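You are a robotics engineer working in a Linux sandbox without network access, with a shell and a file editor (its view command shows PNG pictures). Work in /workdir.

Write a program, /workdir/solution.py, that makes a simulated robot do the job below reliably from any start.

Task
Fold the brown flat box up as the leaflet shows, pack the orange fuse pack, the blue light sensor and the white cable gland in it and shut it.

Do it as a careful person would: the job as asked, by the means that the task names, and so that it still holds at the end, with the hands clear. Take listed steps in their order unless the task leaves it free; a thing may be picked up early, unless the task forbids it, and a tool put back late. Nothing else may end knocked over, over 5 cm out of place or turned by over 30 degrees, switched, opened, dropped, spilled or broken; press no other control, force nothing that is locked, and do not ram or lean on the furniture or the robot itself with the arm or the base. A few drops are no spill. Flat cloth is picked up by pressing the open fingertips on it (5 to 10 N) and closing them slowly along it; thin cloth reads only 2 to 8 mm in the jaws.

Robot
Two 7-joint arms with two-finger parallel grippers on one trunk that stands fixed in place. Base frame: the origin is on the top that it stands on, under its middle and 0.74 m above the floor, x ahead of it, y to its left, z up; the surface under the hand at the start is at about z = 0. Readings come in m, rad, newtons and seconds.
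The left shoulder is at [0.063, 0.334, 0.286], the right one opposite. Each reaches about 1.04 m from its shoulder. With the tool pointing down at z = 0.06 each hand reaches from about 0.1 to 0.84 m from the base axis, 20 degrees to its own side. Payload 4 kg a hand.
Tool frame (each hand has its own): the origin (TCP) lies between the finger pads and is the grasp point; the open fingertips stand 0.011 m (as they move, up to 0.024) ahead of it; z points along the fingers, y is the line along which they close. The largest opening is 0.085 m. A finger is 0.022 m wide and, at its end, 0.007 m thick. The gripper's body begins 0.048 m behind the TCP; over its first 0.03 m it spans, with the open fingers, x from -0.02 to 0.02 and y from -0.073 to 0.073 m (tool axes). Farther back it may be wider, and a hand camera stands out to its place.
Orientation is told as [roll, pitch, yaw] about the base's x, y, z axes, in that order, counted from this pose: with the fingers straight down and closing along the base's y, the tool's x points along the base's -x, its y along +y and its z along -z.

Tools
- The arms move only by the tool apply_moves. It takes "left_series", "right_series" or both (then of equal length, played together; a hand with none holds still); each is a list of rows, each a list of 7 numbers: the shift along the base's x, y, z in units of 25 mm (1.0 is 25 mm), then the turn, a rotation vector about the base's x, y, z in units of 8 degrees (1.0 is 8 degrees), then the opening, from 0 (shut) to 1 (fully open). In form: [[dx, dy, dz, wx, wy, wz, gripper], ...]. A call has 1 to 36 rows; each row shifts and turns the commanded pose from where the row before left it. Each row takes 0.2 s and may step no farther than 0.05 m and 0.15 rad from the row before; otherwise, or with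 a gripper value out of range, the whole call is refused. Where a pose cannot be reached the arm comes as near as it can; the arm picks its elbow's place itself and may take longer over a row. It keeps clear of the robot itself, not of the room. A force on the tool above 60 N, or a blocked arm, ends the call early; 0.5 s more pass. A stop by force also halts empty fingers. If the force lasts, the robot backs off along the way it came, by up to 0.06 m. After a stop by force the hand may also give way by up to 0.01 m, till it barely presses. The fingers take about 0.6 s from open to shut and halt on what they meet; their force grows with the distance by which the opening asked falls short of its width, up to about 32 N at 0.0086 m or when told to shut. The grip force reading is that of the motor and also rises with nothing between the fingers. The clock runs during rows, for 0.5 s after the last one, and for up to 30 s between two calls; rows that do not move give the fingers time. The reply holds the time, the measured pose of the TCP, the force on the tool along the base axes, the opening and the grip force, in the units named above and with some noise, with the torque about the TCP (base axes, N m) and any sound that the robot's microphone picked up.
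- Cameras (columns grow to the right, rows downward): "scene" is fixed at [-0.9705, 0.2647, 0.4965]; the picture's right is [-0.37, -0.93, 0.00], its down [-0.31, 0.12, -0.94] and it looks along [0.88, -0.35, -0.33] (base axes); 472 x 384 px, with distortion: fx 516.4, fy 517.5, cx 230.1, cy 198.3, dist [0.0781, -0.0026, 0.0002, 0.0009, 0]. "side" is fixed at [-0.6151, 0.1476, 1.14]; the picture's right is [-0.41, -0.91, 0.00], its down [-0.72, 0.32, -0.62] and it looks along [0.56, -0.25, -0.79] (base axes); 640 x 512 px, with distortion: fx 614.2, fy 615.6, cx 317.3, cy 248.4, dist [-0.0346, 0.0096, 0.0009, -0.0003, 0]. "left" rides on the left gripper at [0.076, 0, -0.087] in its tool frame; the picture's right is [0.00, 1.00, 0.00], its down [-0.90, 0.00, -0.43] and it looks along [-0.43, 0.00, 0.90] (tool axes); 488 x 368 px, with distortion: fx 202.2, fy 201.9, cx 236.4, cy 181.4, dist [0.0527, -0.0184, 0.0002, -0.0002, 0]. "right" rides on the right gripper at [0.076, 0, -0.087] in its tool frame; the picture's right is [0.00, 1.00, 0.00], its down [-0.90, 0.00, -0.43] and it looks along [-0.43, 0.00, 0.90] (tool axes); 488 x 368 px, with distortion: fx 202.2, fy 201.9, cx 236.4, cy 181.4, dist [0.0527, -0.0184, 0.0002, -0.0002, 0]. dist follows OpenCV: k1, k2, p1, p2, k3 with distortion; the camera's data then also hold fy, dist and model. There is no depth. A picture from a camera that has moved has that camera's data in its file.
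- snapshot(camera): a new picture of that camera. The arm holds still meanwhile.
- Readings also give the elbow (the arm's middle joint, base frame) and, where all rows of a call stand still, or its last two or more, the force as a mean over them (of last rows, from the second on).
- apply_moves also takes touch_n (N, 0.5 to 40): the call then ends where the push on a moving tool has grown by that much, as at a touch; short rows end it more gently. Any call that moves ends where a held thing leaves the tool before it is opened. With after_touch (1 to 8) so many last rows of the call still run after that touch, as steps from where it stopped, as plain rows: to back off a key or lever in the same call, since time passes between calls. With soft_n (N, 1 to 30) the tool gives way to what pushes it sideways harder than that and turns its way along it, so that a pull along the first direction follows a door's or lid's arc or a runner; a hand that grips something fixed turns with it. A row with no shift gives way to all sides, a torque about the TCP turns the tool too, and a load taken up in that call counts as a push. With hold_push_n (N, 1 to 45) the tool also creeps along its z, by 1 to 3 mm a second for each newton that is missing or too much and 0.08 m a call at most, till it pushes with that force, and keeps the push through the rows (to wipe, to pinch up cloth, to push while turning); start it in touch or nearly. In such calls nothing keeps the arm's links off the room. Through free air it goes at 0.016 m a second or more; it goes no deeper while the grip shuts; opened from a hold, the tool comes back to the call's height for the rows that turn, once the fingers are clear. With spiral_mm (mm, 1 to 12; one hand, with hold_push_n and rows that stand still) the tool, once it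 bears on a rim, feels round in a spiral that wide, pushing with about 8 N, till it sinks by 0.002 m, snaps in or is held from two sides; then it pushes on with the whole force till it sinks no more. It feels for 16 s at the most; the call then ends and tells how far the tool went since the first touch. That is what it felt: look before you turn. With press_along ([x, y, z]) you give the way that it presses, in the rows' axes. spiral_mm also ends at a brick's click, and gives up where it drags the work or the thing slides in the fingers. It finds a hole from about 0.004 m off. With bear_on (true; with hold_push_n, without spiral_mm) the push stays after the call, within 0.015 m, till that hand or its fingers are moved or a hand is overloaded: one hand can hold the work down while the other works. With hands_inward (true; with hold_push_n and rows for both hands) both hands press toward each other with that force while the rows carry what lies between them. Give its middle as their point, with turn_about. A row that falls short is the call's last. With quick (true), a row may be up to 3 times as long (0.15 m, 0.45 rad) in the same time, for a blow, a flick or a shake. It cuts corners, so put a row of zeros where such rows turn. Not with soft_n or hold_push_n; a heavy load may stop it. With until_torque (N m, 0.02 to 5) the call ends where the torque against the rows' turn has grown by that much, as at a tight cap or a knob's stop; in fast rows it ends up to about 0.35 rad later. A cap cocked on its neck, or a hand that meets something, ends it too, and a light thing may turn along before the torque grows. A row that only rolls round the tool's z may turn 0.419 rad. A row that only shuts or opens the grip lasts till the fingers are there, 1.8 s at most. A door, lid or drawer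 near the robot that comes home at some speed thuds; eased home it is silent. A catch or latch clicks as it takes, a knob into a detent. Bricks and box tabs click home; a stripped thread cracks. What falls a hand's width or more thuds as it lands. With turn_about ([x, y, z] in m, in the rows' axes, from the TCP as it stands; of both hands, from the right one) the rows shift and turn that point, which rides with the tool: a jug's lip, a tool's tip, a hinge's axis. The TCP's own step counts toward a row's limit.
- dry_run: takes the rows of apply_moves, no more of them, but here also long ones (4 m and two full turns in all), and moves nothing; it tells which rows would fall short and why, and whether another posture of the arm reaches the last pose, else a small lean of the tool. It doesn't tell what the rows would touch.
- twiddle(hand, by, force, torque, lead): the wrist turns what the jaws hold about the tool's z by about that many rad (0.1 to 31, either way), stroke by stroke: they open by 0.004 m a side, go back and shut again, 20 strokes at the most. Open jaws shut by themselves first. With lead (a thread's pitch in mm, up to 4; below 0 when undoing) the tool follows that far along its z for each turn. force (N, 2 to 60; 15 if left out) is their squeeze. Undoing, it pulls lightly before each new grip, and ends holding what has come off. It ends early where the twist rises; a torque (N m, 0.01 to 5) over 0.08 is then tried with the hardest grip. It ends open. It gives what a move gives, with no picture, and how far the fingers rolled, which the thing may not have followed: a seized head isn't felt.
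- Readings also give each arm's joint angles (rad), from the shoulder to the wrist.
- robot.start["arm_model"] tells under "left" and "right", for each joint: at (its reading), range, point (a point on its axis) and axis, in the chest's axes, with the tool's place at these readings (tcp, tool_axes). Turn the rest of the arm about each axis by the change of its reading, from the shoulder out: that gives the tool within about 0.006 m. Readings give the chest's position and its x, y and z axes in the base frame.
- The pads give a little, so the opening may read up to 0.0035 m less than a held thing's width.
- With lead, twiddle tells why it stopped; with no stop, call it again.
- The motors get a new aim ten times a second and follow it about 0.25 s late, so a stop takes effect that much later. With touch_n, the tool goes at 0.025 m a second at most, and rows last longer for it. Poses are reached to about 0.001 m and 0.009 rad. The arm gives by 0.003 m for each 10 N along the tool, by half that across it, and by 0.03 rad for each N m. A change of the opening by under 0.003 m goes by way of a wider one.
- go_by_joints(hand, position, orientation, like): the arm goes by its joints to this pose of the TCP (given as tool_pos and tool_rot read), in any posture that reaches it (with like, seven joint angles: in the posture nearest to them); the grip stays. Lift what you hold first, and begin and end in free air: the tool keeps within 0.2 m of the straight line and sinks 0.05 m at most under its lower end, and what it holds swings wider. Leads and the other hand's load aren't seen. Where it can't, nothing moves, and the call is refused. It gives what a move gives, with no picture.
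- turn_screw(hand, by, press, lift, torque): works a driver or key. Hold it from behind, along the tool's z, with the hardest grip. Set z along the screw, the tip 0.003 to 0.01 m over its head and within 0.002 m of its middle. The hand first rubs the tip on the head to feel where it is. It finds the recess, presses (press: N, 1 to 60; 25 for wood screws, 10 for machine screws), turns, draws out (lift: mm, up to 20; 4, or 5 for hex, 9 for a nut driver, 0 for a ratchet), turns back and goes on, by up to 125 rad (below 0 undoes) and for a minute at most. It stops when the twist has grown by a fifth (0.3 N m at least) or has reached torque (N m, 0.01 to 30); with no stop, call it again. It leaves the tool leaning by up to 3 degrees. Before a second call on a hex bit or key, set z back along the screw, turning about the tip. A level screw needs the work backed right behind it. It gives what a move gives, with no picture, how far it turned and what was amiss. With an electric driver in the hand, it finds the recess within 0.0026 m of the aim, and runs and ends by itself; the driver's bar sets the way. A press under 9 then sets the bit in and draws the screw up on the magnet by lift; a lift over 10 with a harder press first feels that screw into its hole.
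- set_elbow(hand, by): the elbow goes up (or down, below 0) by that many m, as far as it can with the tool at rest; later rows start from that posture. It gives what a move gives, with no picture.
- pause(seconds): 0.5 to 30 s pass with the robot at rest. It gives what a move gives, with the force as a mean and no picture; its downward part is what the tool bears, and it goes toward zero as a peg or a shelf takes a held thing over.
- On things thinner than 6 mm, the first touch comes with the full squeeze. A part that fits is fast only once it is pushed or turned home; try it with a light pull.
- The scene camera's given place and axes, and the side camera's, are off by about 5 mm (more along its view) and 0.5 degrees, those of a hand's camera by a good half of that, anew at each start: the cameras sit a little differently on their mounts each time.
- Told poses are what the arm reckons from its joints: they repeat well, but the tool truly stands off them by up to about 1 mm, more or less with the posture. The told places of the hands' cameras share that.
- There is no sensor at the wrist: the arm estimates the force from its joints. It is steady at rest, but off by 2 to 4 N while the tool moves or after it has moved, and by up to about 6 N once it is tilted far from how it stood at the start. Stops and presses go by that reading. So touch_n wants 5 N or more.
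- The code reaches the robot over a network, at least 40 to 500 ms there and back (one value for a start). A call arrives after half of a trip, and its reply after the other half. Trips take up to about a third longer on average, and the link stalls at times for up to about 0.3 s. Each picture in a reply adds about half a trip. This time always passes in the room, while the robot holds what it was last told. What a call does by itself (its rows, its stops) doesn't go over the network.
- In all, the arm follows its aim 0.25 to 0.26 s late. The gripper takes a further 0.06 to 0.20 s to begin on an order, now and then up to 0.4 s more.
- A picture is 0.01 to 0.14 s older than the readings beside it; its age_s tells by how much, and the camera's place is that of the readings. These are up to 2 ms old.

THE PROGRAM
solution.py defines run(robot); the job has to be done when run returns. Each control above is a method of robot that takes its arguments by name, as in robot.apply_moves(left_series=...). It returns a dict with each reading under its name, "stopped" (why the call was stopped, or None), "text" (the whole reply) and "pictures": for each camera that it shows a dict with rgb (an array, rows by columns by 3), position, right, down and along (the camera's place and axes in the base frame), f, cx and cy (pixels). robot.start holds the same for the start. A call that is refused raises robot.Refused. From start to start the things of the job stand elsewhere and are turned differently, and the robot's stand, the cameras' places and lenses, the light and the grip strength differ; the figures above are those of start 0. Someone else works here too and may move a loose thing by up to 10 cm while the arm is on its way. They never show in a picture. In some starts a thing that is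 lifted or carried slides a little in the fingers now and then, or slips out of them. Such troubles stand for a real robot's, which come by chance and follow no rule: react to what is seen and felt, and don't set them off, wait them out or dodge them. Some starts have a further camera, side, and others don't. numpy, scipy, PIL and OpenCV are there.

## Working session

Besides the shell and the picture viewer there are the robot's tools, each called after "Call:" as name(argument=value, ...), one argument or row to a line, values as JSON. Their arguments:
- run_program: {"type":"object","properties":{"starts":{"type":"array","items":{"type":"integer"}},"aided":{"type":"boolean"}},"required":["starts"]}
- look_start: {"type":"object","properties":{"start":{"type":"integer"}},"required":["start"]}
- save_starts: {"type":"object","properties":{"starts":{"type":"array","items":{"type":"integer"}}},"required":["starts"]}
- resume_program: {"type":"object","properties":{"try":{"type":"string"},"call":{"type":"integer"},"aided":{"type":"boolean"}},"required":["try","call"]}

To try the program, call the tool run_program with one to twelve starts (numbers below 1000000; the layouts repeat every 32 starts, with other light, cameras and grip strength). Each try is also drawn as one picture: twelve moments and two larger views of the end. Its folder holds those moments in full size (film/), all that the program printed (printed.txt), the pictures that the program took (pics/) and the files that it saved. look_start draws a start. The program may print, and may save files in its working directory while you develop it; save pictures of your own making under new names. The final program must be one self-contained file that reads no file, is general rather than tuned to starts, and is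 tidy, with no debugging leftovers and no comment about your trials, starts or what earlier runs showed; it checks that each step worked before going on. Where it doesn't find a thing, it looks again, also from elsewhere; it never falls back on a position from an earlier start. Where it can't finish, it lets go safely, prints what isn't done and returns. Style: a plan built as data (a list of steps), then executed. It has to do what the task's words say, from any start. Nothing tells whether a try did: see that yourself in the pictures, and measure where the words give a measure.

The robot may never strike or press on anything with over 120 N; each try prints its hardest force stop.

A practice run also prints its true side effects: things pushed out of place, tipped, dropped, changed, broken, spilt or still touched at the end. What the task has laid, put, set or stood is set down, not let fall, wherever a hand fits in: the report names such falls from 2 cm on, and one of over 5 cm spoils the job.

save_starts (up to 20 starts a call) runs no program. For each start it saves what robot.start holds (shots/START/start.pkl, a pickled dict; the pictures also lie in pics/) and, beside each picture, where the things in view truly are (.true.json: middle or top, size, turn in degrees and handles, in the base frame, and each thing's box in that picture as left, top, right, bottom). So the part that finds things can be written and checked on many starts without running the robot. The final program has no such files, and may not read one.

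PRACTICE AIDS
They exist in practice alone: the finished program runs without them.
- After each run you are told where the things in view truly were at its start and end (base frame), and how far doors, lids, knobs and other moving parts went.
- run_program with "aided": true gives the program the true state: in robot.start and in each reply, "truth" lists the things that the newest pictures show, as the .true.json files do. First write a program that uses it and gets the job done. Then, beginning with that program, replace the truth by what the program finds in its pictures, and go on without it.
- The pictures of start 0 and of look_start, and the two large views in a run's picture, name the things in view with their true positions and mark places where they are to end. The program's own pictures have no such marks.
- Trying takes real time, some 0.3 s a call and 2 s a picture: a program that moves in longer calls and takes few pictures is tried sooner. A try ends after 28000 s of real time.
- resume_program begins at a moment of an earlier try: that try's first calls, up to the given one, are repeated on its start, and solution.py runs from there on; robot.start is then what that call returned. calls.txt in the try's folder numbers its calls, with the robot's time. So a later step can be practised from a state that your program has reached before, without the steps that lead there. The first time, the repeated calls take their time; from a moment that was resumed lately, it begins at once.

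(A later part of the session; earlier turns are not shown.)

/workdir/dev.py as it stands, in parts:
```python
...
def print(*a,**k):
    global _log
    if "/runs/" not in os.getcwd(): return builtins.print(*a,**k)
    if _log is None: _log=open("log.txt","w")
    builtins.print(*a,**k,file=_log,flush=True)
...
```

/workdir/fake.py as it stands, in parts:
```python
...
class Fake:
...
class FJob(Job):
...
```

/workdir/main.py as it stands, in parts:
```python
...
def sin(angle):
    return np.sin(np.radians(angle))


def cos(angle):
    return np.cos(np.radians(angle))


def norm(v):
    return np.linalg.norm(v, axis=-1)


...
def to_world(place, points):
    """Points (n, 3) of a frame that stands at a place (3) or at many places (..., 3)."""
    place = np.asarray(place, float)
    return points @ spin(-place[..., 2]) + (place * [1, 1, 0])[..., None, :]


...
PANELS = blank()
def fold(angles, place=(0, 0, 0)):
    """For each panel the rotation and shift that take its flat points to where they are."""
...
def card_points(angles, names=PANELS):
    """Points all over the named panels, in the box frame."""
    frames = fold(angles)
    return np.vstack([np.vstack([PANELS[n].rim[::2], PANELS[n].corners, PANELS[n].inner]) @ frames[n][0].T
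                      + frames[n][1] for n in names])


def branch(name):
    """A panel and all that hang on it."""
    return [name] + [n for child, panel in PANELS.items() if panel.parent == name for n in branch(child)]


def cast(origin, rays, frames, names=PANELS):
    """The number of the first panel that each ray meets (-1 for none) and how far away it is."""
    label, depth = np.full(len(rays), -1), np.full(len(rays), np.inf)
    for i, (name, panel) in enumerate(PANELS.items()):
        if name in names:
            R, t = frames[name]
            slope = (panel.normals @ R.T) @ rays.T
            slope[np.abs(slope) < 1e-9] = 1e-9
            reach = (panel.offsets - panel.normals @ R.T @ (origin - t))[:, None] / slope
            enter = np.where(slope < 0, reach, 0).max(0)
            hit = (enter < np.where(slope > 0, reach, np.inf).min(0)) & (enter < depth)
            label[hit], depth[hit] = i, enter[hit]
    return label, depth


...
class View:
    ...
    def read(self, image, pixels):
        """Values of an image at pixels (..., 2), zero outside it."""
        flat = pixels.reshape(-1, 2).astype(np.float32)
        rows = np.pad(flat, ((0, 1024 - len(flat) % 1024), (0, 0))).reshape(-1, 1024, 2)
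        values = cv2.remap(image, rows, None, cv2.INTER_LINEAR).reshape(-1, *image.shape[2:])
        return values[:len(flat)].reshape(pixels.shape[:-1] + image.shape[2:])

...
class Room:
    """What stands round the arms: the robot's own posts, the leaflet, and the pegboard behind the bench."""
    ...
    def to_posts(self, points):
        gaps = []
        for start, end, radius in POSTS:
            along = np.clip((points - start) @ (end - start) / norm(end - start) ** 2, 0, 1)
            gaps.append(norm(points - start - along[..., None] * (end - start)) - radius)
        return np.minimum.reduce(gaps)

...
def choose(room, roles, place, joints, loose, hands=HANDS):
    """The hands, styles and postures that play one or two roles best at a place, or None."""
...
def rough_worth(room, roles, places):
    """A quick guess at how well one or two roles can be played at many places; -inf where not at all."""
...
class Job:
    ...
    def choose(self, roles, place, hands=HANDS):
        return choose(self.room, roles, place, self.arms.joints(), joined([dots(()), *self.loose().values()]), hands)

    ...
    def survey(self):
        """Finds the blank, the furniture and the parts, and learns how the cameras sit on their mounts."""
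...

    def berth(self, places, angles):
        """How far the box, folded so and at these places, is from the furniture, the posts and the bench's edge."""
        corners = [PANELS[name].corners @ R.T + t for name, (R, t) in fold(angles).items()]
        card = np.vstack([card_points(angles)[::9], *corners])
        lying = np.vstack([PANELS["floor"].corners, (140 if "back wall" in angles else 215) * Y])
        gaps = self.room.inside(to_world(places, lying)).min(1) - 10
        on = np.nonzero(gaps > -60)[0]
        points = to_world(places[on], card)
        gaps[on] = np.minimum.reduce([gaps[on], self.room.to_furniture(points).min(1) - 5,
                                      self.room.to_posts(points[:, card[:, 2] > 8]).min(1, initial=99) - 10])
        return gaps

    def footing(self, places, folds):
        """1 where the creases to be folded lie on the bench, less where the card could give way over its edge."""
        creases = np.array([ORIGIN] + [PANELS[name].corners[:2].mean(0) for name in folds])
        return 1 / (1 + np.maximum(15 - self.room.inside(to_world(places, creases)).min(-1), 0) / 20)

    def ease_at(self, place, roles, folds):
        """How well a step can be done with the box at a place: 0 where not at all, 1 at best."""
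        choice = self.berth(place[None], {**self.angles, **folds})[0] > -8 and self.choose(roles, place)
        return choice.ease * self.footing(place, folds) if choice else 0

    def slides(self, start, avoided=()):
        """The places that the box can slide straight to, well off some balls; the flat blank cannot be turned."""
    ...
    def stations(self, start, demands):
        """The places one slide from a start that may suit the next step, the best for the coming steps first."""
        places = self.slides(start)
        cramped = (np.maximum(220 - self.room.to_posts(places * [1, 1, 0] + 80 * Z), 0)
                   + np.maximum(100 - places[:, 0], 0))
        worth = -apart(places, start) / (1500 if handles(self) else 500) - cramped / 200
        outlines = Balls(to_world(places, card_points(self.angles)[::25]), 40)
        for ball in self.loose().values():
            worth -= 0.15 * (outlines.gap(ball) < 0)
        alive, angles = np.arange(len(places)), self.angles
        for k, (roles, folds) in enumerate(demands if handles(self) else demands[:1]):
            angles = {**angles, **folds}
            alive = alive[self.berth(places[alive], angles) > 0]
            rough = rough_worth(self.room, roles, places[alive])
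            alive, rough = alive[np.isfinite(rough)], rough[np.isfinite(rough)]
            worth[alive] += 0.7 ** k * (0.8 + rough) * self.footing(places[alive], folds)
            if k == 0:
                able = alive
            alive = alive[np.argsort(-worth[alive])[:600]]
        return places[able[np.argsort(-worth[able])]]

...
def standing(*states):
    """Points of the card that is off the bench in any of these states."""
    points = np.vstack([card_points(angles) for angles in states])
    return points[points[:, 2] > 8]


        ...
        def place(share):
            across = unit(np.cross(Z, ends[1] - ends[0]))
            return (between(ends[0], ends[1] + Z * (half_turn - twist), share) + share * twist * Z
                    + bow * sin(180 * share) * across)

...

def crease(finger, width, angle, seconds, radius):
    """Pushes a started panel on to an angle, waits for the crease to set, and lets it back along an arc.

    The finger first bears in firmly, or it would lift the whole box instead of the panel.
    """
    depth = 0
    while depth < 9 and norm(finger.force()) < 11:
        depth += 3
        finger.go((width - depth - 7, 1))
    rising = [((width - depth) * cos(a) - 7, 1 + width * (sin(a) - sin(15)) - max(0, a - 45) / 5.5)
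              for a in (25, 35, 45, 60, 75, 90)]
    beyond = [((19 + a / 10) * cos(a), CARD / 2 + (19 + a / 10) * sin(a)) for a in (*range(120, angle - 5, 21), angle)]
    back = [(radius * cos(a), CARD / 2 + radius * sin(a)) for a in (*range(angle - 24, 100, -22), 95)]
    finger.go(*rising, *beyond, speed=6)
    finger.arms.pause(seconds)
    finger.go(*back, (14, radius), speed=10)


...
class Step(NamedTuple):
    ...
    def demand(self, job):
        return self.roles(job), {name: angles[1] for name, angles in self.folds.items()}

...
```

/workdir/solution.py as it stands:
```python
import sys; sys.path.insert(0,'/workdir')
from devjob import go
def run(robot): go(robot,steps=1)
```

Call:
run_program(
  starts=[72,200,104,188,69,43],
  aided=true,
)

```text
start 72: the program ran to its end; ended at 267 s after 109 calls; force stops 0; side effects: none; picture: runs/081_start72/film.png
truly, at the start (base frame, m): brown flat box middle [0.162, -0.143, 0.002], turned -178.0 degrees; orange fuse pack middle [0.08, 0.179, 0.009], turned -92.0 degrees; brown flat box inside top [0.162, -0.145, 0.003], turned -178.0 degrees; blue light sensor middle [0.202, 0.117, 0.009], turned 72.0 degrees; white cable gland middle [0.012, 0.103, 0.01], turned 70.0 degrees; brown flat box left back ear middle [0.287, -0.246, 0.002], turned to 0.0 degrees (shut 90.0, open 0.0); brown flat box left side middle [0.284, -0.14, 0.002], turned to -0.0 degrees (shut 90.0, open 0.0); brown flat box left front ear middle [0.281, -0.032, 0.002], turned to -0.0 degrees (shut 90.0, open 0.0); brown flat box left lid wing middle [0.279, -0.352, 0.002], turned to 0.0 degrees (shut 90.0, open 0.0); brown flat box inner wall middle [0.157, 0.022, 0.002], turned to -0.0 degrees (shut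 90.0, open 0.0); brown flat box wall top middle [0.158, -0.007, 0.002], turned to -0.0 degrees (shut 90.0, open 0.0); brown flat box front wall middle [0.159, -0.036, 0.002], turned to -0.0 degrees (shut 90.0, open 0.0); brown flat box back wall middle [0.165, -0.25, 0.002], turned to -0.0 degrees (shut 90.0, open 0.0); brown flat box lid middle [0.167, -0.352, 0.002], turned to 0.0 degrees (shut 90.0, open 0.0)
truly, at the end (base frame, m): brown flat box middle [0.155, -0.505, 0.002], turned -165.0 degrees; orange fuse pack middle [0.08, 0.179, 0.009], turned -92.0 degrees; brown flat box inside top [0.156, -0.506, 0.003], turned -165.0 degrees; blue light sensor middle [0.229, 0.311, 0.009], turned 72.0 degrees; white cable gland middle [0.012, 0.103, 0.01], turned 70.0 degrees; brown flat box right side middle [0.061, -0.531, 0.027], turned to 87.2 degrees (shut 90.0, open 0.0); brown flat box left side middle [0.249, -0.478, 0.027], turned to 88.1 degrees (shut 90.0, open 0.0); brown flat box right back ear middle [0.082, -0.635, 0.027], turned to -16.2 degrees (shut 90.0, open 0.0); brown flat box left front ear middle [0.23, -0.374, 0.027], turned to -18.6 degrees (shut 90.0, open 0.0); brown flat box right front ear middle [0.025, -0.43, 0.027], turned to -16.0 degrees (shut 90.0, open 0.0); brown flat box left back ear middle [0.286, -0.577, 0.027], turned to -18.9 degrees (shut 90.0, open 0.0); brown flat box back wall middle [0.184, -0.608, 0.002], turned to -0.0 degrees (shut 90.0, open 0.0); brown flat box front wall middle [0.127, -0.401, 0.002], turned to 0.0 degrees (shut 90.0, open 0.0); brown flat box wall top middle [0.119, -0.373, 0.002], turned to 0.0 degrees (shut 90.0, open 0.0); brown flat box right lid wing middle [0.104, -0.739, 0.002], turned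 to 0.2 degrees (shut 90.0, open 0.0); brown flat box inner wall middle [0.111, -0.346, 0.002], turned to -0.0 degrees (shut 90.0, open 0.0)
truly, parts that move: brown flat box left back ear turns from 90 (shut) to 0 (open) degrees: 0 at the start, -42.3 to 0.2 on the way, -18.9 at the end; brown flat box left side turns from 90 (shut) to 0 (open) degrees: -0 at the start, -0 to 152.3 on the way, 88.1 at the end; brown flat box left front ear turns from 90 (shut) to 0 (open) degrees: -0 at the start, -42 to 0.1 on the way, -18.6 at the end; brown flat box left lid wing turns from 90 (shut) to 0 (open) degrees: 0 at the start, 0 to 0.1 on the way, 0.1 at the end; brown flat box inner wall turns from 90 (shut) to 0 (open) degrees: -0 at the start, -0 to -0 on the way, -0 at the end; brown flat box wall top turns from 90 (shut) to 0 (open) degrees: -0 at the start, -0 to -0 on the way, 0 at the end; brown flat box front wall turns from 90 (shut) to 0 (open) degrees: -0 at the start, -0 to 0.7 on the way, 0 at the end; brown flat box back wall turns from 90 (shut) to 0 (open) degrees: -0 at the start, -0 to 0.1 on the way, -0 at the end
fold the sides up: stopped in row 19 (left hand): the arm was blocked; the commanded pose is now the measured one
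fold the sides up: not yet as it should be

start 200: the program ran to its end; ended at 275 s after 128 calls; force stops 0; side effects: none; picture: runs/081_start200/film.png
truly, at the start (base frame, m): brown flat box middle [0.162, -0.143, 0.002], turned -178.0 degrees; orange fuse pack middle [0.08, 0.179, 0.009], turned -92.0 degrees; brown flat box inside top [0.162, -0.145, 0.003], turned -178.0 degrees; blue light sensor middle [0.202, 0.117, 0.009], turned 72.0 degrees; white cable gland middle [0.012, 0.103, 0.01], turned 70.0 degrees; brown flat box left back ear middle [0.287, -0.246, 0.002], turned to 0.0 degrees (shut 90.0, open 0.0); brown flat box left lid wing middle [0.279, -0.352, 0.002], turned to 0.0 degrees (shut 90.0, open 0.0); brown flat box left side middle [0.284, -0.14, 0.002], turned to -0.0 degrees (shut 90.0, open 0.0); brown flat box left front ear middle [0.281, -0.032, 0.002], turned to -0.0 degrees (shut 90.0, open 0.0); brown flat box inner wall middle [0.157, 0.022, 0.002], turned to -0.0 degrees (shut 90.0, open 0.0); brown flat box back wall middle [0.165, -0.25, 0.002], turned to -0.0 degrees (shut 90.0, open 0.0); brown flat box lid middle [0.167, -0.352, 0.002], turned to 0.0 degrees (shut 90.0, open 0.0); brown flat box wall top middle [0.158, -0.007, 0.002], turned to -0.0 degrees (shut 90.0, open 0.0); brown flat box front wall middle [0.159, -0.036, 0.002], turned to -0.0 degrees (shut 90.0, open 0.0); brown flat box lid flap middle [0.17, -0.45, 0.002], turned to 0.0 degrees (shut 90.0, open 0.0)
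truly, at the end (base frame, m): brown flat box middle [0.16, -0.221, 0.002], turned 147.0 degrees; orange fuse pack middle [0.08, 0.179, 0.009], turned -92.0 degrees; brown flat box inside top [0.159, -0.223, 0.003], turned 147.0 degrees; blue light sensor middle [0.228, 0.315, 0.009], turned 72.0 degrees; white cable gland middle [0.012, 0.103, 0.01], turned 70.0 degrees; brown flat box right side middle [0.078, -0.168, 0.027], turned to 87.2 degrees (shut 90.0, open 0.0); brown flat box left side middle [0.239, -0.273, 0.027], turned to 94.8 degrees (shut 90.0, open 0.0); brown flat box left front ear middle [0.309, -0.198, 0.028], turned to -36.9 degrees (shut 90.0, open 0.0); brown flat box right front ear middle [0.13, -0.074, 0.027], turned to -16.0 degrees (shut 90.0, open 0.0); brown flat box right back ear middle [0.014, -0.252, 0.027], turned to -16.3 degrees (shut 90.0, open 0.0); brown flat box left back ear middle [0.198, -0.367, 0.028], turned to -37.1 degrees (shut 90.0, open 0.0); brown flat box front wall middle [0.219, -0.132, 0.002], turned to 0.0 degrees (shut 90.0, open 0.0); brown flat box back wall middle [0.101, -0.311, 0.002], turned to 0.0 degrees (shut 90.0, open 0.0); brown flat box wall top middle [0.235, -0.107, 0.002], turned to 0.1 degrees (shut 90.0, open 0.0); brown flat box inner wall middle [0.25, -0.084, 0.002], turned to 0.1 degrees (shut 90.0, open 0.0); brown flat box right lid wing middle [-0.05, -0.338, 0.002], turned to 0.5 degrees (shut 90.0, open 0.0)
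truly, parts that move: brown flat box left back ear turns from 90 (shut) to 0 (open) degrees: 0 at the start, -68.9 to 0.1 on the way, -37.1 at the end; brown flat box left lid wing turns from 90 (shut) to 0 (open) degrees: 0 at the start, 0 to 0.1 on the way, 0 at the end; brown flat box left side turns from 90 (shut) to 0 (open) degrees: -0 at the start, -0 to 159.4 on the way, 94.8 at the end; brown flat box left front ear turns from 90 (shut) to 0 (open) degrees: -0 at the start, -68.6 to 0.1 on the way, -36.9 at the end; brown flat box inner wall turns from 90 (shut) to 0 (open) degrees: -0 at the start, -0 to 0.1 on the way, 0.1 at the end; brown flat box back wall turns from 90 (shut) to 0 (open) degrees: -0 at the start, -2 to 0.1 on the way, 0 at the end; brown flat box lid turns from 90 (shut) to 0 (open) degrees: 0 at the start, -0.1 to 0 on the way, -0 at the end; brown flat box wall top turns from 90 (shut) to 0 (open) degrees: -0 at the start, -0 to 0.1 on the way, 0.1 at the end
fold the sides up: stopped in row 19 (left hand): the arm was blocked; the commanded pose is now the measured one
fold the sides up: not yet as it should be
fold the sides up: stopped in row 19 (left hand): the arm was blocked; the commanded pose is now the measured one
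fold the sides up: not yet as it should be

start 104: the program ran to its end; ended at 167 s after 69 calls; force stops 0; side effects: none; picture: runs/081_start104/film.png
truly, at the start (base frame, m): brown flat box middle [0.162, -0.143, 0.002], turned -178.0 degrees; orange fuse pack middle [0.08, 0.179, 0.009], turned -92.0 degrees; brown flat box inside top [0.162, -0.145, 0.003], turned -178.0 degrees; blue light sensor middle [0.202, 0.117, 0.009], turned 72.0 degrees; white cable gland middle [0.012, 0.103, 0.01], turned 70.0 degrees; brown flat box left back ear middle [0.287, -0.246, 0.002], turned to 0.0 degrees (shut 90.0, open 0.0); brown flat box left front ear middle [0.281, -0.032, 0.002], turned to -0.0 degrees (shut 90.0, open 0.0); brown flat box left lid wing middle [0.279, -0.352, 0.002], turned to 0.0 degrees (shut 90.0, open 0.0); brown flat box left side middle [0.284, -0.14, 0.002], turned to -0.0 degrees (shut 90.0, open 0.0); brown flat box inner wall middle [0.157, 0.022, 0.002], turned to -0.0 degrees (shut 90.0, open 0.0); brown flat box wall top middle [0.158, -0.007, 0.002], turned to -0.0 degrees (shut 90.0, open 0.0); brown flat box front wall middle [0.159, -0.036, 0.002], turned to -0.0 degrees (shut 90.0, open 0.0)
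truly, at the end (base frame, m): brown flat box middle [0.189, -0.112, 0.002], turned -178.0 degrees; orange fuse pack middle [0.08, 0.179, 0.009], turned -92.0 degrees; brown flat box inside top [0.189, -0.113, 0.003], turned -178.0 degrees; blue light sensor middle [0.232, 0.311, 0.009], turned 73.0 degrees; white cable gland middle [0.012, 0.103, 0.01], turned 70.0 degrees; brown flat box right side middle [0.091, -0.115, 0.027], turned to 86.5 degrees (shut 90.0, open 0.0); brown flat box left side middle [0.287, -0.109, 0.027], turned to 87.7 degrees (shut 90.0, open 0.0); brown flat box left front ear middle [0.292, -0.003, 0.027], turned to -18.6 degrees (shut 90.0, open 0.0); brown flat box right front ear middle [0.081, -0.008, 0.027], turned to -13.4 degrees (shut 90.0, open 0.0); brown flat box right back ear middle [0.088, -0.221, 0.027], turned to -13.6 degrees (shut 90.0, open 0.0); brown flat box left back ear middle [0.299, -0.214, 0.027], turned to -18.7 degrees (shut 90.0, open 0.0); brown flat box front wall middle [0.186, -0.005, 0.002], turned to 0.0 degrees (shut 90.0, open 0.0); brown flat box back wall middle [0.192, -0.219, 0.002], turned to -0.0 degrees (shut 90.0, open 0.0); brown flat box wall top middle [0.185, 0.024, 0.002], turned to 0.0 degrees (shut 90.0, open 0.0); brown flat box inner wall middle [0.184, 0.053, 0.002], turned to -0.0 degrees (shut 90.0, open 0.0); brown flat box right lid wing middle [0.084, -0.328, 0.002], turned to 0.3 degrees (shut 90.0, open 0.0)
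truly, parts that move: brown flat box left back ear turns from 90 (shut) to 0 (open) degrees: 0 at the start, -42.2 to 0.2 on the way, -18.7 at the end; brown flat box left front ear turns from 90 (shut) to 0 (open) degrees: -0 at the start, -41.9 to -0 on the way, -18.6 at the end; brown flat box left lid wing turns from 90 (shut) to 0 (open) degrees: 0 at the start, 0 to 0 on the way, 0 at the end; brown flat box left side turns from 90 (shut) to 0 (open) degrees: -0 at the start, -0 to 152.3 on the way, 87.7 at the end; brown flat box inner wall turns from 90 (shut) to 0 (open) degrees: -0 at the start, -0 to -0 on the way, -0 at the end; brown flat box wall top turns from 90 (shut) to 0 (open) degrees: -0 at the start, -0 to -0 on the way, 0 at the end; brown flat box front wall turns from 90 (shut) to 0 (open) degrees: -0 at the start, -0 to -0 on the way, 0 at the end; brown flat box back wall turns from 90 (shut) to 0 (open) degrees: -0 at the start, -0 to 0.1 on the way, -0 at the end

start 188: the program ran to its end; ended at 199 s after 70 calls; force stops 0; side effects: none; picture: runs/081_start188/film.png
truly, at the start (base frame, m): brown flat box middle [0.246, -0.407, 0.002], turned 59.0 degrees; orange fuse pack middle [0.573, -0.389, 0.009], turned -12.0 degrees; brown flat box inside top [0.245, -0.406, 0.003], turned 59.0 degrees; blue light sensor middle [0.347, -0.645, 0.009], turned 126.0 degrees; white cable gland middle [0.525, -0.539, 0.01], turned -19.0 degrees; leaflet middle [0.429, -0.075, 0.133], turned -35.0 degrees; brown flat box inner wall middle [0.387, -0.491, 0.002], turned to -0.0 degrees (shut 90.0, open 0.0); brown flat box wall top middle [0.363, -0.477, 0.002], turned to -0.0 degrees (shut 90.0, open 0.0);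 brown flat box front wall middle [0.338, -0.462, 0.002], turned to -0.0 degrees (shut 90.0, open 0.0); brown flat box left front ear middle [0.276, -0.567, 0.002], turned to -0.0 degrees (shut 90.0, open 0.0); brown flat box right front ear middle [0.401, -0.358, 0.002], turned to -0.0 degrees (shut 90.0, open 0.0); brown flat box left side middle [0.183, -0.512, 0.002], turned to 0.0 degrees (shut 90.0, open 0.0); brown flat box right side middle [0.309, -0.302, 0.002], turned to 0.0 degrees (shut 90.0, open 0.0); brown flat box back wall middle [0.154, -0.352, 0.002], turned to -0.0 degrees (shut 90.0, open 0.0); brown flat box left back ear middle [0.092, -0.457, 0.002], turned to 0.0 degrees (shut 90.0, open 0.0)
truly, at the end (base frame, m): brown flat box middle [0.25, -0.393, 0.002], turned 60.0 degrees; orange fuse pack middle [0.573, -0.389, 0.009], turned -12.0 degrees; brown flat box inside top [0.249, -0.392, 0.003], turned 60.0 degrees; blue light sensor middle [0.347, -0.645, 0.009], turned 126.0 degrees; white cable gland middle [0.525, -0.539, 0.01], turned -19.0 degrees; brown flat box right side middle [0.299, -0.309, 0.027], turned to 89.2 degrees (shut 90.0, open 0.0); brown flat box left side middle [0.203, -0.475, 0.027], turned to 93.3 degrees (shut 90.0, open 0.0); brown flat box left front ear middle [0.284, -0.54, 0.028], turned to -32.5 degrees (shut 90.0, open 0.0); brown flat box right back ear middle [0.212, -0.249, 0.027], turned to -17.5 degrees (shut 90.0, open 0.0); brown flat box right front ear middle [0.395, -0.354, 0.027], turned to -17.2 degrees (shut 90.0, open 0.0); brown flat box left back ear middle [0.107, -0.437, 0.028], turned to -33.0 degrees (shut 90.0, open 0.0); brown flat box front wall middle [0.343, -0.446, 0.002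], turned to 0.2 degrees (shut 90.0, open 0.0); brown flat box back wall middle [0.157, -0.339, 0.002], turned to -0.0 degrees (shut 90.0, open 0.0); brown flat box wall top middle [0.368, -0.461, 0.002], turned to -0.0 degrees (shut 90.0, open 0.0); leaflet middle [0.429, -0.075, 0.133], turned -35.0 degrees; brown flat box inner wall middle [0.393, -0.475, 0.002], turned to -0.0 degrees (shut 90.0, open 0.0)
truly, parts that move: brown flat box inner wall turns from 90 (shut) to 0 (open) degrees: -0 at the start, -0 to -0 on the way, -0 at the end; brown flat box wall top turns from 90 (shut) to 0 (open) degrees: -0 at the start, -0 to -0 on the way, -0 at the end; brown flat box front wall turns from 90 (shut) to 0 (open) degrees: -0 at the start, -0 to 0.3 on the way, 0.2 at the end; brown flat box left front ear turns from 90 (shut) to 0 (open) degrees: -0 at the start, -66.1 to -0 on the way, -32.5 at the end; brown flat box right front ear turns from 90 (shut) to 0 (open) degrees: -0 at the start, -37.6 to 0.1 on the way, -17.2 at the end; brown flat box left side turns from 90 (shut) to 0 (open) degrees: 0 at the start, 0 to 158.8 on the way, 93.3 at the end; brown flat box right side turns from 90 (shut) to 0 (open) degrees: 0 at the start, 0 to 150.8 on the way, 89.2 at the end; brown flat box back wall turns from 90 (shut) to 0 (open) degrees: -0 at the start, -0 to 0.1 on the way, -0 at the end
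fold the sides up: not yet as it should be

start 69: the program ran to its end; ended at 594 s after 283 calls; force stops 0; side effects: none; picture: runs/081_start69/film.png
truly, at the start (base frame, m): brown flat box middle [0.01, 0.155, 0.002], turned 8.0 degrees; orange fuse pack middle [0.175, -0.063, 0.009], turned -150.0 degrees; brown flat box inside top [0.01, 0.156, 0.003], turned 8.0 degrees; blue light sensor middle [0.013, -0.137, 0.009], turned -140.0 degrees; white cable gland middle [0.098, -0.168, 0.01], turned -98.0 degrees; leaflet middle [0.328, 0.309, 0.133], turned -89.0 degrees; brown flat box right front ear middle [0.146, 0.065, 0.002], turned to -0.0 degrees (shut 90.0, open 0.0); brown flat box right side middle [0.131, 0.171, 0.002], turned to 0.0 degrees (shut 90.0, open 0.0); brown flat box right back ear middle [0.116, 0.277, 0.002], turned to 0.0 degrees (shut 90.0, open 0.0)
truly, at the end (base frame, m): brown flat box middle [-0.003, 0.117, 0.002], turned 0.0 degrees; orange fuse pack middle [0.442, -0.037, 0.009], turned -150.0 degrees; brown flat box inside top [-0.003, 0.118, 0.003], turned 0.0 degrees; blue light sensor middle [0.436, -0.156, 0.009], turned -139.0 degrees; white cable gland middle [0.413, -0.267, 0.01], turned -91.0 degrees; brown flat box right side middle [0.095, 0.116, 0.027], turned to 86.3 degrees (shut 90.0, open 0.0); brown flat box left side middle [-0.101, 0.117, 0.027], turned to 88.1 degrees (shut 90.0, open 0.0); brown flat box right front ear middle [0.101, 0.009, 0.027], turned to -13.2 degrees (shut 90.0, open 0.0); brown flat box left front ear middle [-0.112, 0.012, 0.027], turned to -20.6 degrees (shut 90.0, open 0.0); brown flat box left back ear middle [-0.11, 0.222, 0.027],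 turned to -20.7 degrees (shut 90.0, open 0.0); brown flat box right back ear middle [0.102, 0.222, 0.027], turned to -13.5 degrees (shut 90.0, open 0.0); brown flat box front wall middle [-0.004, 0.009, 0.002], turned to 0.0 degrees (shut 90.0, open 0.0); brown flat box back wall middle [-0.003, 0.224, 0.002], turned to 0.0 degrees (shut 90.0, open 0.0); brown flat box wall top middle [-0.004, -0.02, 0.002], turned to 0.1 degrees (shut 90.0, open 0.0); brown flat box inner wall middle [-0.004, -0.048, 0.002], turned to 0.0 degrees (shut 90.0, open 0.0); brown flat box left lid wing middle [-0.114, 0.33, 0.002], turned to 1.2 degrees (shut 90.0, open 0.0)
truly, parts that move: brown flat box right front ear turns from 90 (shut) to 0 (open) degrees: -0 at the start, -32.7 to 0.1 on the way, -13.2 at the end; brown flat box right side turns from 90 (shut) to 0 (open) degrees: 0 at the start, 0 to 149.8 on the way, 86.3 at the end; brown flat box right back ear turns from 90 (shut) to 0 (open) degrees: 0 at the start, -33.1 to 1.3 on the way, -13.5 at the end; brown flat box wall top turns from 90 (shut) to 0 (open) degrees: -0 at the start, -0 to 0.2 on the way, 0.1 at the end; brown flat box front wall turns from 90 (shut) to 0 (open) degrees: -0 at the start, -0.1 to 0.3 on the way, 0 at the end; brown flat box inner wall turns from 90 (shut) to 0 (open) degrees: -0 at the start, -0 to 0.1 on the way, 0 at the end; brown flat box left front ear turns from 90 (shut) to 0 (open) degrees: -0 at the start, -46.5 to 0.1 on the way, -20.6 at the end; brown flat box back wall turns from 90 (shut) to 0 (open) degrees: -0 at the start, -0.1 to 0.1 on the way, 0 at the end
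fold the sides up: stopped in row 14 (left hand): the force on the tool changed by as much as was asked; the commanded pose now lies on the row's line, as far along as the tool got
fold the sides up: not yet as it should be
fold the sides up: the hands do not reach the work
fold the sides up: not yet as it should be
fold the sides up: the fingers have slipped off the card's edge
fold the sides up: not yet as it should be

start 43: the program ran to its end; ended at 229 s after 94 calls; force stops 0; side effects: none; picture: runs/081_start43/film.png
truly, at the start (base frame, m): brown flat box middle [0.241, -0.388, 0.002], turned 28.0 degrees; orange fuse pack middle [0.442, -0.701, 0.009], turned 169.0 degrees; brown flat box inside top [0.241, -0.387, 0.003], turned 28.0 degrees; blue light sensor middle [0.419, -0.588, 0.009], turned 55.0 degrees; white cable gland middle [0.499, -0.381, 0.01], turned -6.0 degrees; leaflet middle [0.363, -0.03, 0.133], turned -25.0 degrees; brown flat box inner wall middle [0.318, -0.534, 0.002], turned to -0.0 degrees (shut 90.0, open 0.0); brown flat box right front ear middle [0.399, -0.427, 0.002], turned to -0.0 degrees (shut 90.0, open 0.0); brown flat box wall top middle [0.304, -0.509, 0.002], turned to -0.0 degrees (shut 90.0, open 0.0); brown flat box right lid wing middle [0.242, -0.148, 0.002], turned to 0.0 degrees (shut 90.0, open 0.0); brown flat box front wall middle [0.291, -0.483, 0.002], turned to -0.0 degrees (shut 90.0, open 0.0); brown flat box right back ear middle [0.3, -0.237, 0.002], turned to 0.0 degrees (shut 90.0, open 0.0); brown flat box right side middle [0.35, -0.332, 0.002], turned to 0.0 degrees (shut 90.0, open 0.0); brown flat box left front ear middle [0.183, -0.54, 0.002], turned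 to -0.0 degrees (shut 90.0, open 0.0); brown flat box lid middle [0.144, -0.203, 0.002], turned to 0.0 degrees (shut 90.0, open 0.0); brown flat box lid flap middle [0.099, -0.116, 0.002], turned to 0.0 degrees (shut 90.0, open 0.0)
truly, at the end (base frame, m): brown flat box middle [0.309, -0.435, 0.002], turned 27.0 degrees; orange fuse pack middle [0.442, -0.701, 0.009], turned 169.0 degrees; brown flat box inside top [0.308, -0.434, 0.003], turned 27.0 degrees; blue light sensor middle [0.65, -0.283, 0.009], turned 56.0 degrees; white cable gland middle [0.631, -0.39, 0.01], turned -9.0 degrees; brown flat box right side middle [0.397, -0.391, 0.027], turned to 85.1 degrees (shut 90.0, open 0.0); brown flat box left side middle [0.221, -0.48, 0.027], turned to 85.5 degrees (shut 90.0, open 0.0); brown flat box left front ear middle [0.265, -0.578, 0.027], turned to -9.9 degrees (shut 90.0, open 0.0); brown flat box right back ear middle [0.353, -0.294, 0.027], turned to -8.4 degrees (shut 90.0, open 0.0); brown flat box right front ear middle [0.449, -0.485, 0.027], turned to -8.3 degrees (shut 90.0, open 0.0); brown flat box left back ear middle [0.169, -0.387, 0.027], turned to -10.2 degrees (shut 90.0, open 0.0); brown flat box back wall middle [0.261, -0.34, 0.002], turned to -0.0 degrees (shut 90.0, open 0.0); brown flat box front wall middle [0.357, -0.531, 0.002], turned to 0.0 degrees (shut 90.0, open 0.0); brown flat box wall top middle [0.371, -0.557, 0.002], turned to 0.0 degrees (shut 90.0, open 0.0); brown flat box inner wall middle [0.383, -0.582, 0.002], turned to -0.0 degrees (shut 90.0, open 0.0); brown flat box right lid wing middle [0.313, -0.195, 0.002], turned to 0.3 degrees (shut 90.0, open 0.0)
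truly, parts that move: brown flat box inner wall turns from 90 (shut) to 0 (open) degrees: -0 at the start, -0 to -0 on the way, -0 at the end; brown flat box right front ear turns from 90 (shut) to 0 (open) degrees: -0 at the start, -22.9 to 0.1 on the way, -8.3 at the end; brown flat box wall top turns from 90 (shut) to 0 (open) degrees: -0 at the start, -0 to -0 on the way, 0 at the end; brown flat box right lid wing turns from 90 (shut) to 0 (open) degrees: 0 at the start, 0 to 0.3 on the way, 0.3 at the end; brown flat box front wall turns from 90 (shut) to 0 (open) degrees: -0 at the start, -0 to 0.1 on the way, 0 at the end; brown flat box right back ear turns from 90 (shut) to 0 (open) degrees: 0 at the start, -23.2 to 0.1 on the way, -8.4 at the end; brown flat box right side turns from 90 (shut) to 0 (open) degrees: 0 at the start, 0 to 146.4 on the way, 85.1 at the end; brown flat box left front ear turns from 90 (shut) to 0 (open) degrees: -0 at the start, -26.3 to -0 on the way, -9.9 at the end
```

```bash
cd /workdir && cp main_079.py solution.py; for r in 081_start72 081_start200 081_start104; do echo == $r; grep "bring" runs/$r/log.txt | grep "), (" | cut -c1-200; ./seg $r 0 300 170 | grep -A14 -m1 " pause " | sed 's/ w0//g; s/ [lr][fb]e=[-0-9]*//g' | tail -8; done; echo == 188; ./seg 081_start188 0 300 150 | grep -B3 -m1 ">> fold" 
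```

```text
== 081_start72
  bring ease 0.77 box [ 193.   38. -178.] [('r', 8, 0.29, 'z', [0.0, 0.42, -0.91], 'x', [-1.0, 0.0, 0.0]), ('l', 6, 0.11, 'z', [0.0, -0.21, -0.98], 'x', [-1.0, 0.0, 0.0])]
  bring ease 0.61 box [ 468. -241. -165.] [('l', 3, 0.2, 'z', [0.0, 0.42, -0.91], 'x', [1.0, 0.0, 0.0]), ('r', 3, 0.2, 'z', [0.0, -0.42, -0.91], 'x', [1.0, 0.0, 0.0])]
 #64 t163 (lF[ 8 -1 1]) r[-108.6 -0.7 5 ] F[-8 1 -0] ls=96 X=159
 #65 t164 l[155.7 -0.8 4.5] F[12 -0 2] (rF[-9 1 0])
 #66 t168 l[151 -6.4 26.8] F[-1 -0 -0] !! stopped in row 19 (left hand): the arm was blocked; the commanded pose is now the measured one ls=107 X=167 Y=-110 yaw=-175
>> fold the sides up: stopped in row 19 (left hand): the arm was blocked; the commanded pose is now the measured one
 #67 t171 r[-112.1 3.9 125.1] F[ 2 0 -1] ls=88 X=162
 #68 t174 l[144.5 -8.7 125.1] F[ 0 0 -1]
 hinges {'ls': (86, 87.8), 'rs': (27, 16.5)} lead 1783
 hinges {'ls': (83, 87.8), 'rs': (27, 16.5)} lead 2553
== 081_start200
  bring ease 0.38 box [ 191.   37. -178.] [('r', 5, 0.09, 'z', [0.0, 0.0, -1.0], 'x', [-1.0, 0.0, 0.0]), ('l', 1, 0.1, 'z', [0.0, -0.21, -0.98], 'x', [1.0, 0.0, 0.0])]
  bring ease 0.71 box [ 198.   45. -176.] [('r', 6, 0.18, 'z', [0.0, 0.21, -0.98], 'x', [-1.0, 0.0, 0.0]), ('l', 1, 0.09, 'z', [0.0, -0.21, -0.98], 'x', [1.0, 0.0, 0.0])]
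  bring ease 0.50 box [272. -41. 146.] [('r', 8, 0.19, 'z', [0.0, 0.42, -0.91], 'x', [-1.0, 0.0, 0.0]), ('l', 0, 0.03, 'z', [0.0, 0.0, -1.0], 'x', [1.0, 0.0, 0.0])]
 #61 t141 (lF[9 0 1]) r[-108.7 1.6 2.6] F[-8 1 -0] ls=95 rs=16 X=157
 #62 t141 l[156.1 -0.7 4.3] F[12 -0 2] (rF[-10 0 -0])
 #63 t146 l[153.4 -2.7 25.8] F[ 2 0 -2] !! stopped in row 19 (left hand): the arm was blocked; the commanded pose is now the measured one fw=2 bw=-2 ls=98 rs=27 X=165 
>> fold the sides up: stopped in row 19 (left hand): the arm was blocked; the commanded pose is now the measured one
 #64 t149 r[-100.4 1.8 125.4] F[ 0 -1 -1] bw=0 ls=89 rs=17 X=172 tilt=0
 #65 t151 l[157.8 -2.6 125.2] F[ 0 0 -2]
 hinges {'ls': (86, 88.6), 'rs': (22, 17.1)} lead 3522
 hinges {'ls': (86, 88.6), 'rs': (22, 17.1)} lead 3506
== 081_start104
  bring ease 0.65 box [ 216.   62. -180.] [('r', 5, 0.08, 'z', [0.0, 0.0, -1.0], 'x', [-1.0, 0.0, 0.0]), ('l', 1, 0.1, 'z', [0.0, -0.21, -0.98], 'x', [1.0, 0.0, 0.0])]
 #60 t148 r[-116.4 -2.5 30.7] F[ 0 -0 -0] ls=88 X=200
 #61 t150 r[-109.8 -0.4 2.7] F[-7 -1 0] ls=95 X=194
 #62 t151 l[155.8 -5.3 4.4] F[ 9 -0 -0] rs=21
 #63 t152 l[155.6 -5.4 4.7] F[12 -1 2] (rF[-9 -1 -0]) X=196
 #64 t156 l[82.1 -3.5 23.2] F[16 -5 22] rs=141 X=194
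 #65 t162 pause (lF[13 -3 15]) rs=150
 #66 t164 l[115.6 -5.9 32.2] F[ 1 -0 -0] rs=87 X=189
 #67 t166 l[126.5 -6.2 116.7] F[2 0 0] r[-138.8 -0.8 114.9] F[-0 -0 -1] ls=88
== 188
 hinges {'ls': (124, 89.1), 'rs': (86, 86.7)} lead 901
 fit False n287 sh0.53 d0.5 moved [ 4.1 10.4 0.8] err [ 0 -0.1 -0 ]
 check False
>> fold the sides up: not yet as it should be
```

```bash
cd /workdir && python3 - <<'EOF'
from main import *
r=Room()
for tag,pl in (('72 blocked',(161,-113,-179)),('200 blocked',(160,-110,-178)),('104 fine',(194,-112,-179))):
    out=[]
    for a in (10,17,28,40,60,87):
        P=to_world(np.array(pl,float),standing({'left side':a,'right side':a})); out.append(round(r.to_posts(P).min()))
    print(tag,out)
EOF
./seg 081_start69 0 600 150 | grep -E "^>>|bring.*\), \(|pause|!!" | sed 's/ w0//g; s/ [lr][fb]e=[-0-9]*//g' | cut -c1-170 | head -24;  ./seg 081_start69 0 600 150 | grep -B5 -m1 "^>> fold" | cut -c1-150
```

```text
72 blocked [-36, -35, -31, -25, -12, 11]
200 blocked [-39, -38, -34, -28, -15, 8]
104 fine [-3, -2, 2, 8, 21, 32]
 #36 t101 l[ -31.5 -284.2 17.7] w61 F[ 2 -1 0] !! stopped in row 14 (left hand): the force on the tool changed by as much as was asked; the commanded 
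>> fold the sides up: stopped in row 14 (left hand): the force on the tool changed by as much as was asked; the commanded pose now lies on the row's l
>> fold the sides up: not yet as it should be
>> fold the sides up: the hands do not reach the work
>> fold the sides up: not yet as it should be
 bring ease 0.33 box [-121 131 -6] [('r', 5, 0.14, 'z', [0.0, 0.0, -1.0], 'x', [-1.0, 0.0, 0.0]), ('l', 9, 0.21, 'z', [0.0, 0.42, -0.91], 'x', [-1.0, 
 #189 t403 pause ls=86 rs=29
>> fold the sides up: the fingers have slipped off the card's edge
>> fold the sides up: not yet as it should be
 bring ease 0.10 box [-86 76 -0] [('l', 5, 0.03, 'z', [0.0, 0.0, -1.0], 'x', [-1.0, 0.0, 0.0]), ('r', 0, 0.06, 'z', [0.0, 0.0, -1.0], 'x', [1.0, 0.0, 
 #273 t573 pause (lF[-9 2 15]) ls=154
 #279 t589 pause (rF[11 -3 17]) rs=150
 #32 t95 go_by l[ -31.1 -285.2 118 ] w53 F[ 2 -0 -1]
 #33 t96 l[ -31.1 -285.4 126.4] w82 F[-1 -0 -1]
 part blue light sensor err [5 6.2 0.1] doubt 3.5
 #35 t97 l[ -31.6 -284 74.1] w61 F[ 2 -1 -1]
 #36 t101 l[ -31.5 -284.2 17.7] w61 F[ 2 -1 0] !! stopped in row 14 (left hand): the force on the tool changed by as much as was asked; the commanded 
>> fold the sides up: stopped in row 14 (left hand): the force on the tool changed by as much as was asked; the commanded pose now lies on the row's l
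```

```bash
cd /workdir && python3 - <<'EOF'
p='src/7_steps.py'; s=open(p).read()
old=s[s.index('def crease('):s.index('    beyond = [')]
new='''def crease(finger, width, angle, seconds, radius):
    """Pushes a started panel on to an angle, waits for the crease to set, and lets it back along an arc."""
    rising = [(width * cos(a) - 7, 1 + width * (sin(a) - sin(15)) - max(0, a - 45) / 5.5)
              for a in (25, 35, 45, 60, 75, 90)]
'''
s=s.replace(old,new); open(p,'w').write(s)
p='src/1_geometry.py'; s=open(p).read()
s=s.replace('''def cast(origin''','''def sweep(angles, folds):
    """Points that the card passes through while some hinges are folded on from where they stand."""
    moved = [name for hinge in folds for name in branch(hinge)] or ["floor"]
    states = [{**angles, **{name: share * angle + (1 - share) * angles.get(name, 0) for name, angle in folds.items()}}
              for share in (0.2, 0.45, 0.7)]
    return np.vstack([card_points(state, moved)[::2] for state in states])


def cast(origin''')
open(p,'w').write(s)
p='src/6_job.py'; s=open(p).read()
s=s.replace('''    def berth(self, places, angles):
        """How far the box, folded so and at these places, is from the furniture, the posts and the bench's edge."""
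        corners = [PANELS[name].corners @ R.T + t for name, (R, t) in fold(angles).items()]
        card = np.vstack([card_points(angles)[::9], *corners])
''','''    def berth(self, places, angles, folds=None):
        """How far the box at these places keeps from the furniture, the posts and the bench's edge as it is folded."""
        passed, angles = ([sweep(angles, folds)], {**angles, **folds}) if folds else ([], angles)
        corners = [PANELS[name].corners @ R.T + t for name, (R, t) in fold(angles).items()]
        card = np.vstack([card_points(angles)[::9], *corners, *passed])
''')
s=s.replace('''self.berth(place[None], {**self.angles, **folds})[0] > -8''','''self.berth(place[None], self.angles, folds)[0] > -8''')
s=s.replace('''            angles = {**angles, **folds}
            alive = alive[self.berth(places[alive], angles) > 0]
''','''            alive = alive[self.berth(places[alive], angles, folds) > 0]
            angles = {**angles, **folds}
''')
open(p,'w').write(s)
p='src/1_geometry.py'; s=open(p).read()
s=s.replace(''' for name in branch(hinge)] or ["floor"]''',''' for name in branch(hinge)]''')
open(p,'w').write(s)
EOF
./build; python3 unused.py; awk 'length>120' main.py; diff main.py main_079.py | head -50; (python3 fake.py -v 8 > f_a.txt 2>&1 &) ; python3 fake.py -v 5 > f_b.txt 2>&1; sleep 5; for f in f_a.txt f_b.txt; do sed 's/np.float64//g' $f | grep -E "slide| at |OK|FAIL|CRASH|: " | cut -c1-110; echo; done
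```

```text
unused def run
235,242d234
< def sweep(angles, folds):
<     """Points that the card passes through while some hinges are folded on from where they stand."""
<     moved = [name for hinge in folds for name in branch(hinge)]
<     states = [{**angles, **{name: share * angle + (1 - share) * angles.get(name, 0) for name, angle in folds.items()}}
<               for share in (0.2, 0.45, 0.7)]
<     return np.vstack([card_points(state, moved)[::2] for state in states])
< 
< 
1586,1588c1578,1579
<     def berth(self, places, angles, folds=None):
<         """How far the box at these places keeps from the furniture, the posts and the bench's edge as it is folded."""
<         passed, angles = ([sweep(angles, folds)], {**angles, **folds}) if folds else ([], angles)
---
>     def berth(self, places, angles):
>         """How far the box, folded so and at these places, is from the furniture, the posts and the bench's edge."""
1590c1581
<         card = np.vstack([card_points(angles)[::9], *corners, *passed])
---
>         card = np.vstack([card_points(angles)[::9], *corners])
1606c1597
<         choice = self.berth(place[None], self.angles, folds)[0] > -8 and self.choose(roles, place)
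---
>         choice = self.berth(place[None], {**self.angles, **folds})[0] > -8 and self.choose(roles, place)
1637d1627
<             alive = alive[self.berth(places[alive], angles, folds) > 0]
1638a1629
>             alive = alive[self.berth(places[alive], angles) > 0]
    slide to [-103.  204. -178.] ease 1.00 [('l', 901, (0.18))]
    slide to [-103.  204. -178.] ease 1.00 [('l', 468, (0.12))]
    slide to [-103.  204. -178.] ease 1.00 [('l', 468, (0.11))]
    slide to [-103.  204. -178.] ease 1.00 [('l', 586, (0.2))]
    at [-103.  204. -178.] ease 0.15 [('l', 9, (0.24)), ('r', 0, (0.08))]
    at [-103.  204. -178.] ease 1.00 [('r', 8, (0.11)), ('l', 7, (0.15))]
    at [-103.  204. -178.] ease 0.36 [('l', 48, (0.18)), ('r', 8, (0.32))]
    slide to [  25.  204. -148.] ease 1.00 [('r', 2, (0.13))]
    at [  25.  204. -148.] ease 0.72 [('l', 16, (0.08)), ('r', 9, (0.3))]
    at [  25.  204. -148.] ease 0.57 [('l', 35, (0.07)), ('r', 2, (0.1))]
    slide to [152.  77. 162.] ease 1.00 [('r', 1, (0.1))]
    at [152.  77. 162.] ease 0.92 [('l', 7, (0.08)), ('r', 9, (0.23))]
    at [152.  77. 162.] ease 0.92 [('l', 7, (0.06)), ('r', 9, (0.26))]
    at [152.  77. 162.] ease 0.45 [('r', 64, (0.11)), ('l', 8, (0.27))]
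    slide to [ 152.   77. -178.] ease 1.00 [('l', 5, (0.02))]
    at [ 152.   77. -178.] ease 0.78 [('r', 52, (0.13)), ('l', 0, (0.12))]
    slide to [  46.  183. -178.] ease 1.00 [('r', 25, (0.02))]
    at [  46.  183. -178.] ease 1.00 [('l', 0, (0.07)), ('r', 8, (0.23))]
    at [  46.  183. -178.] ease 0.85 [('r', 56, (0.17)), ('l', 1, (0.09))]
    at [  46.  183. -178.] ease 0.80 [('r', 108, (0.17)), ('l', 9, (0.24))]
    at [  46.  183. -178.] ease 1.00 [('r', 40, (0.26))]
    slide to [   4.  183. -108.] ease 1.00 [('r', 26, (0.11))]
    at [   4.  183. -108.] ease 0.89 [('l', 0, (0.04)), ('r', 1, (0.19))]
8 OK {'park': 3, 'slide': 9, 'ease': (0.15)} {'joint': 7, 'room': 19, 'arms': 19} t=1085 cpu=77

    slide to [194. -95.   8.] ease 0.93 [('r', 1303, (0.41))]
    slide to [194. -95.   8.] ease 1.00 [('r', 1528, (0.41))]
    slide to [194. -95.   8.] ease 1.00 [('l', 1301, (0.33))]
    slide to [194. -95.   8.] ease 1.00 [('l', 1513, (0.27))]
    at [194. -95.   8.] ease 0.28 [('l', 5, (0.1)), ('r', 3, (0.28))]
    slide to [364. -53. -82.] ease 1.00 [('l', 7, (0.2))]
    at [364. -53. -82.] ease 1.00 [('r', 14, (0.19)), ('l', 5, (0.11))]
    at [364. -53. -82.] ease 0.93 [('l', 42, (0.07)), ('r', 4, (0.05))]
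    at [364. -53. -82.] ease 0.62 [('r', 20, (0.13)), ('l', 8, (0.28))]
    slide to [322. -11. -42.] ease 1.00 [('l', 5, (0.02))]
    at [322. -11. -42.] ease 0.55 [('l', 35, (0.07)), ('r', 8, (0.27))]
    slide to [449.  32.  18.] ease 0.96 [('l', 11, (0.1))]
    at [449.  32.  18.] ease 0.98 [('l', 17, (0.17)), ('r', 6, (0.11))]
    at [449.  32.  18.] ease 0.66 [('l', 9, (0.13)), ('r', 1, (0.1))]
    at [449.  32.  18.] ease 0.96 [('r', 66, (0.07)), ('l', 4, (0.12))]
    at [449.  32.  18.] ease 1.00 [('r', 62, (0.12)), ('l', 3, (0.09))]
    at [449.  32.  18.] ease 0.96 [('r', 104, (0.12)), ('l', 5, (0.02))]
    at [449.  32.  18.] ease 1.00 [('l', 52, (0.12)), ('r', 0, (0.01))]
    at [449.  32.  18.] ease 1.00 [('r', 116, (0.12)), ('l', 9, (0.19))]
    at [449.  32.  18.] ease 1.00 [('r', 5, (0.1))]
    at [449.  32.  18.] ease 0.65 [('l', 7, (0.19)), ('r', 0, (0.06))]
5 OK {'park': 6, 'slide': 7, 'ease': (0.28)} {'joint': 6, 'room': 13, 'arms': 2} t=1133 cpu=82
```

```bash
cd /workdir && cat > d8.py <<'EOF'
import sys; from fake import *
n=int(sys.argv[1]); r=Fake(n); job=FJob(r); job.n=n; job.count={}; job.say=print; job.survey()
roles,folds=PLAN[0].demand(job)
P=job.slides(job.place); old=job.berth(P,folds); P=P[old>-15]; old=old[old>-15]
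sw=job.room.to_posts(to_world(P,(lambda s:s[s[:,2]>8])(sweep({},folds)))).min(1)
rw=rough_worth(job.room,roles,P); ok=np.isfinite(rw)&(sw>-12)
print('start',job.place,len(P),ok.sum())
for p,o,s,w in sorted(zip(P[ok],old[ok],sw[ok],rw[ok]),key=lambda t:norm((t[0]-job.place)[:2]))[:22]:
    c=job.choose(roles,p); print(p,'d',round(norm((p-job.place)[:2])),'berth',round(o),'sweep',round(s),'foot',round(job.footing(p,folds),2),'rough',round(w,2),'ease',c and round(c.ease,2))
EOF
python3 d8.py 8
```

```text
start [ 162. -143. -178.] 68 6
[ 102. -233. -178.] d 108 berth -11 sweep 2 foot 1.0 rough -0.32 ease None
[ 102. -443. -178.] d 306 berth -5 sweep 10 foot 1.0 rough -0.31 ease 0.02
[ 102. -473. -178.] d 335 berth -4 sweep 14 foot 1.0 rough -0.23 ease 0.1
[ 102.  187. -178.] d 335 berth -12 sweep -3 foot 1.0 rough 0.48 ease 0.64
[ 102.  217. -178.] d 365 berth -5 sweep 10 foot 1.0 rough 0.05 ease 0.3
[  72.  217. -178.] d 371 berth 5 sweep 35 foot 1.0 rough -0.02 ease 0.15
```

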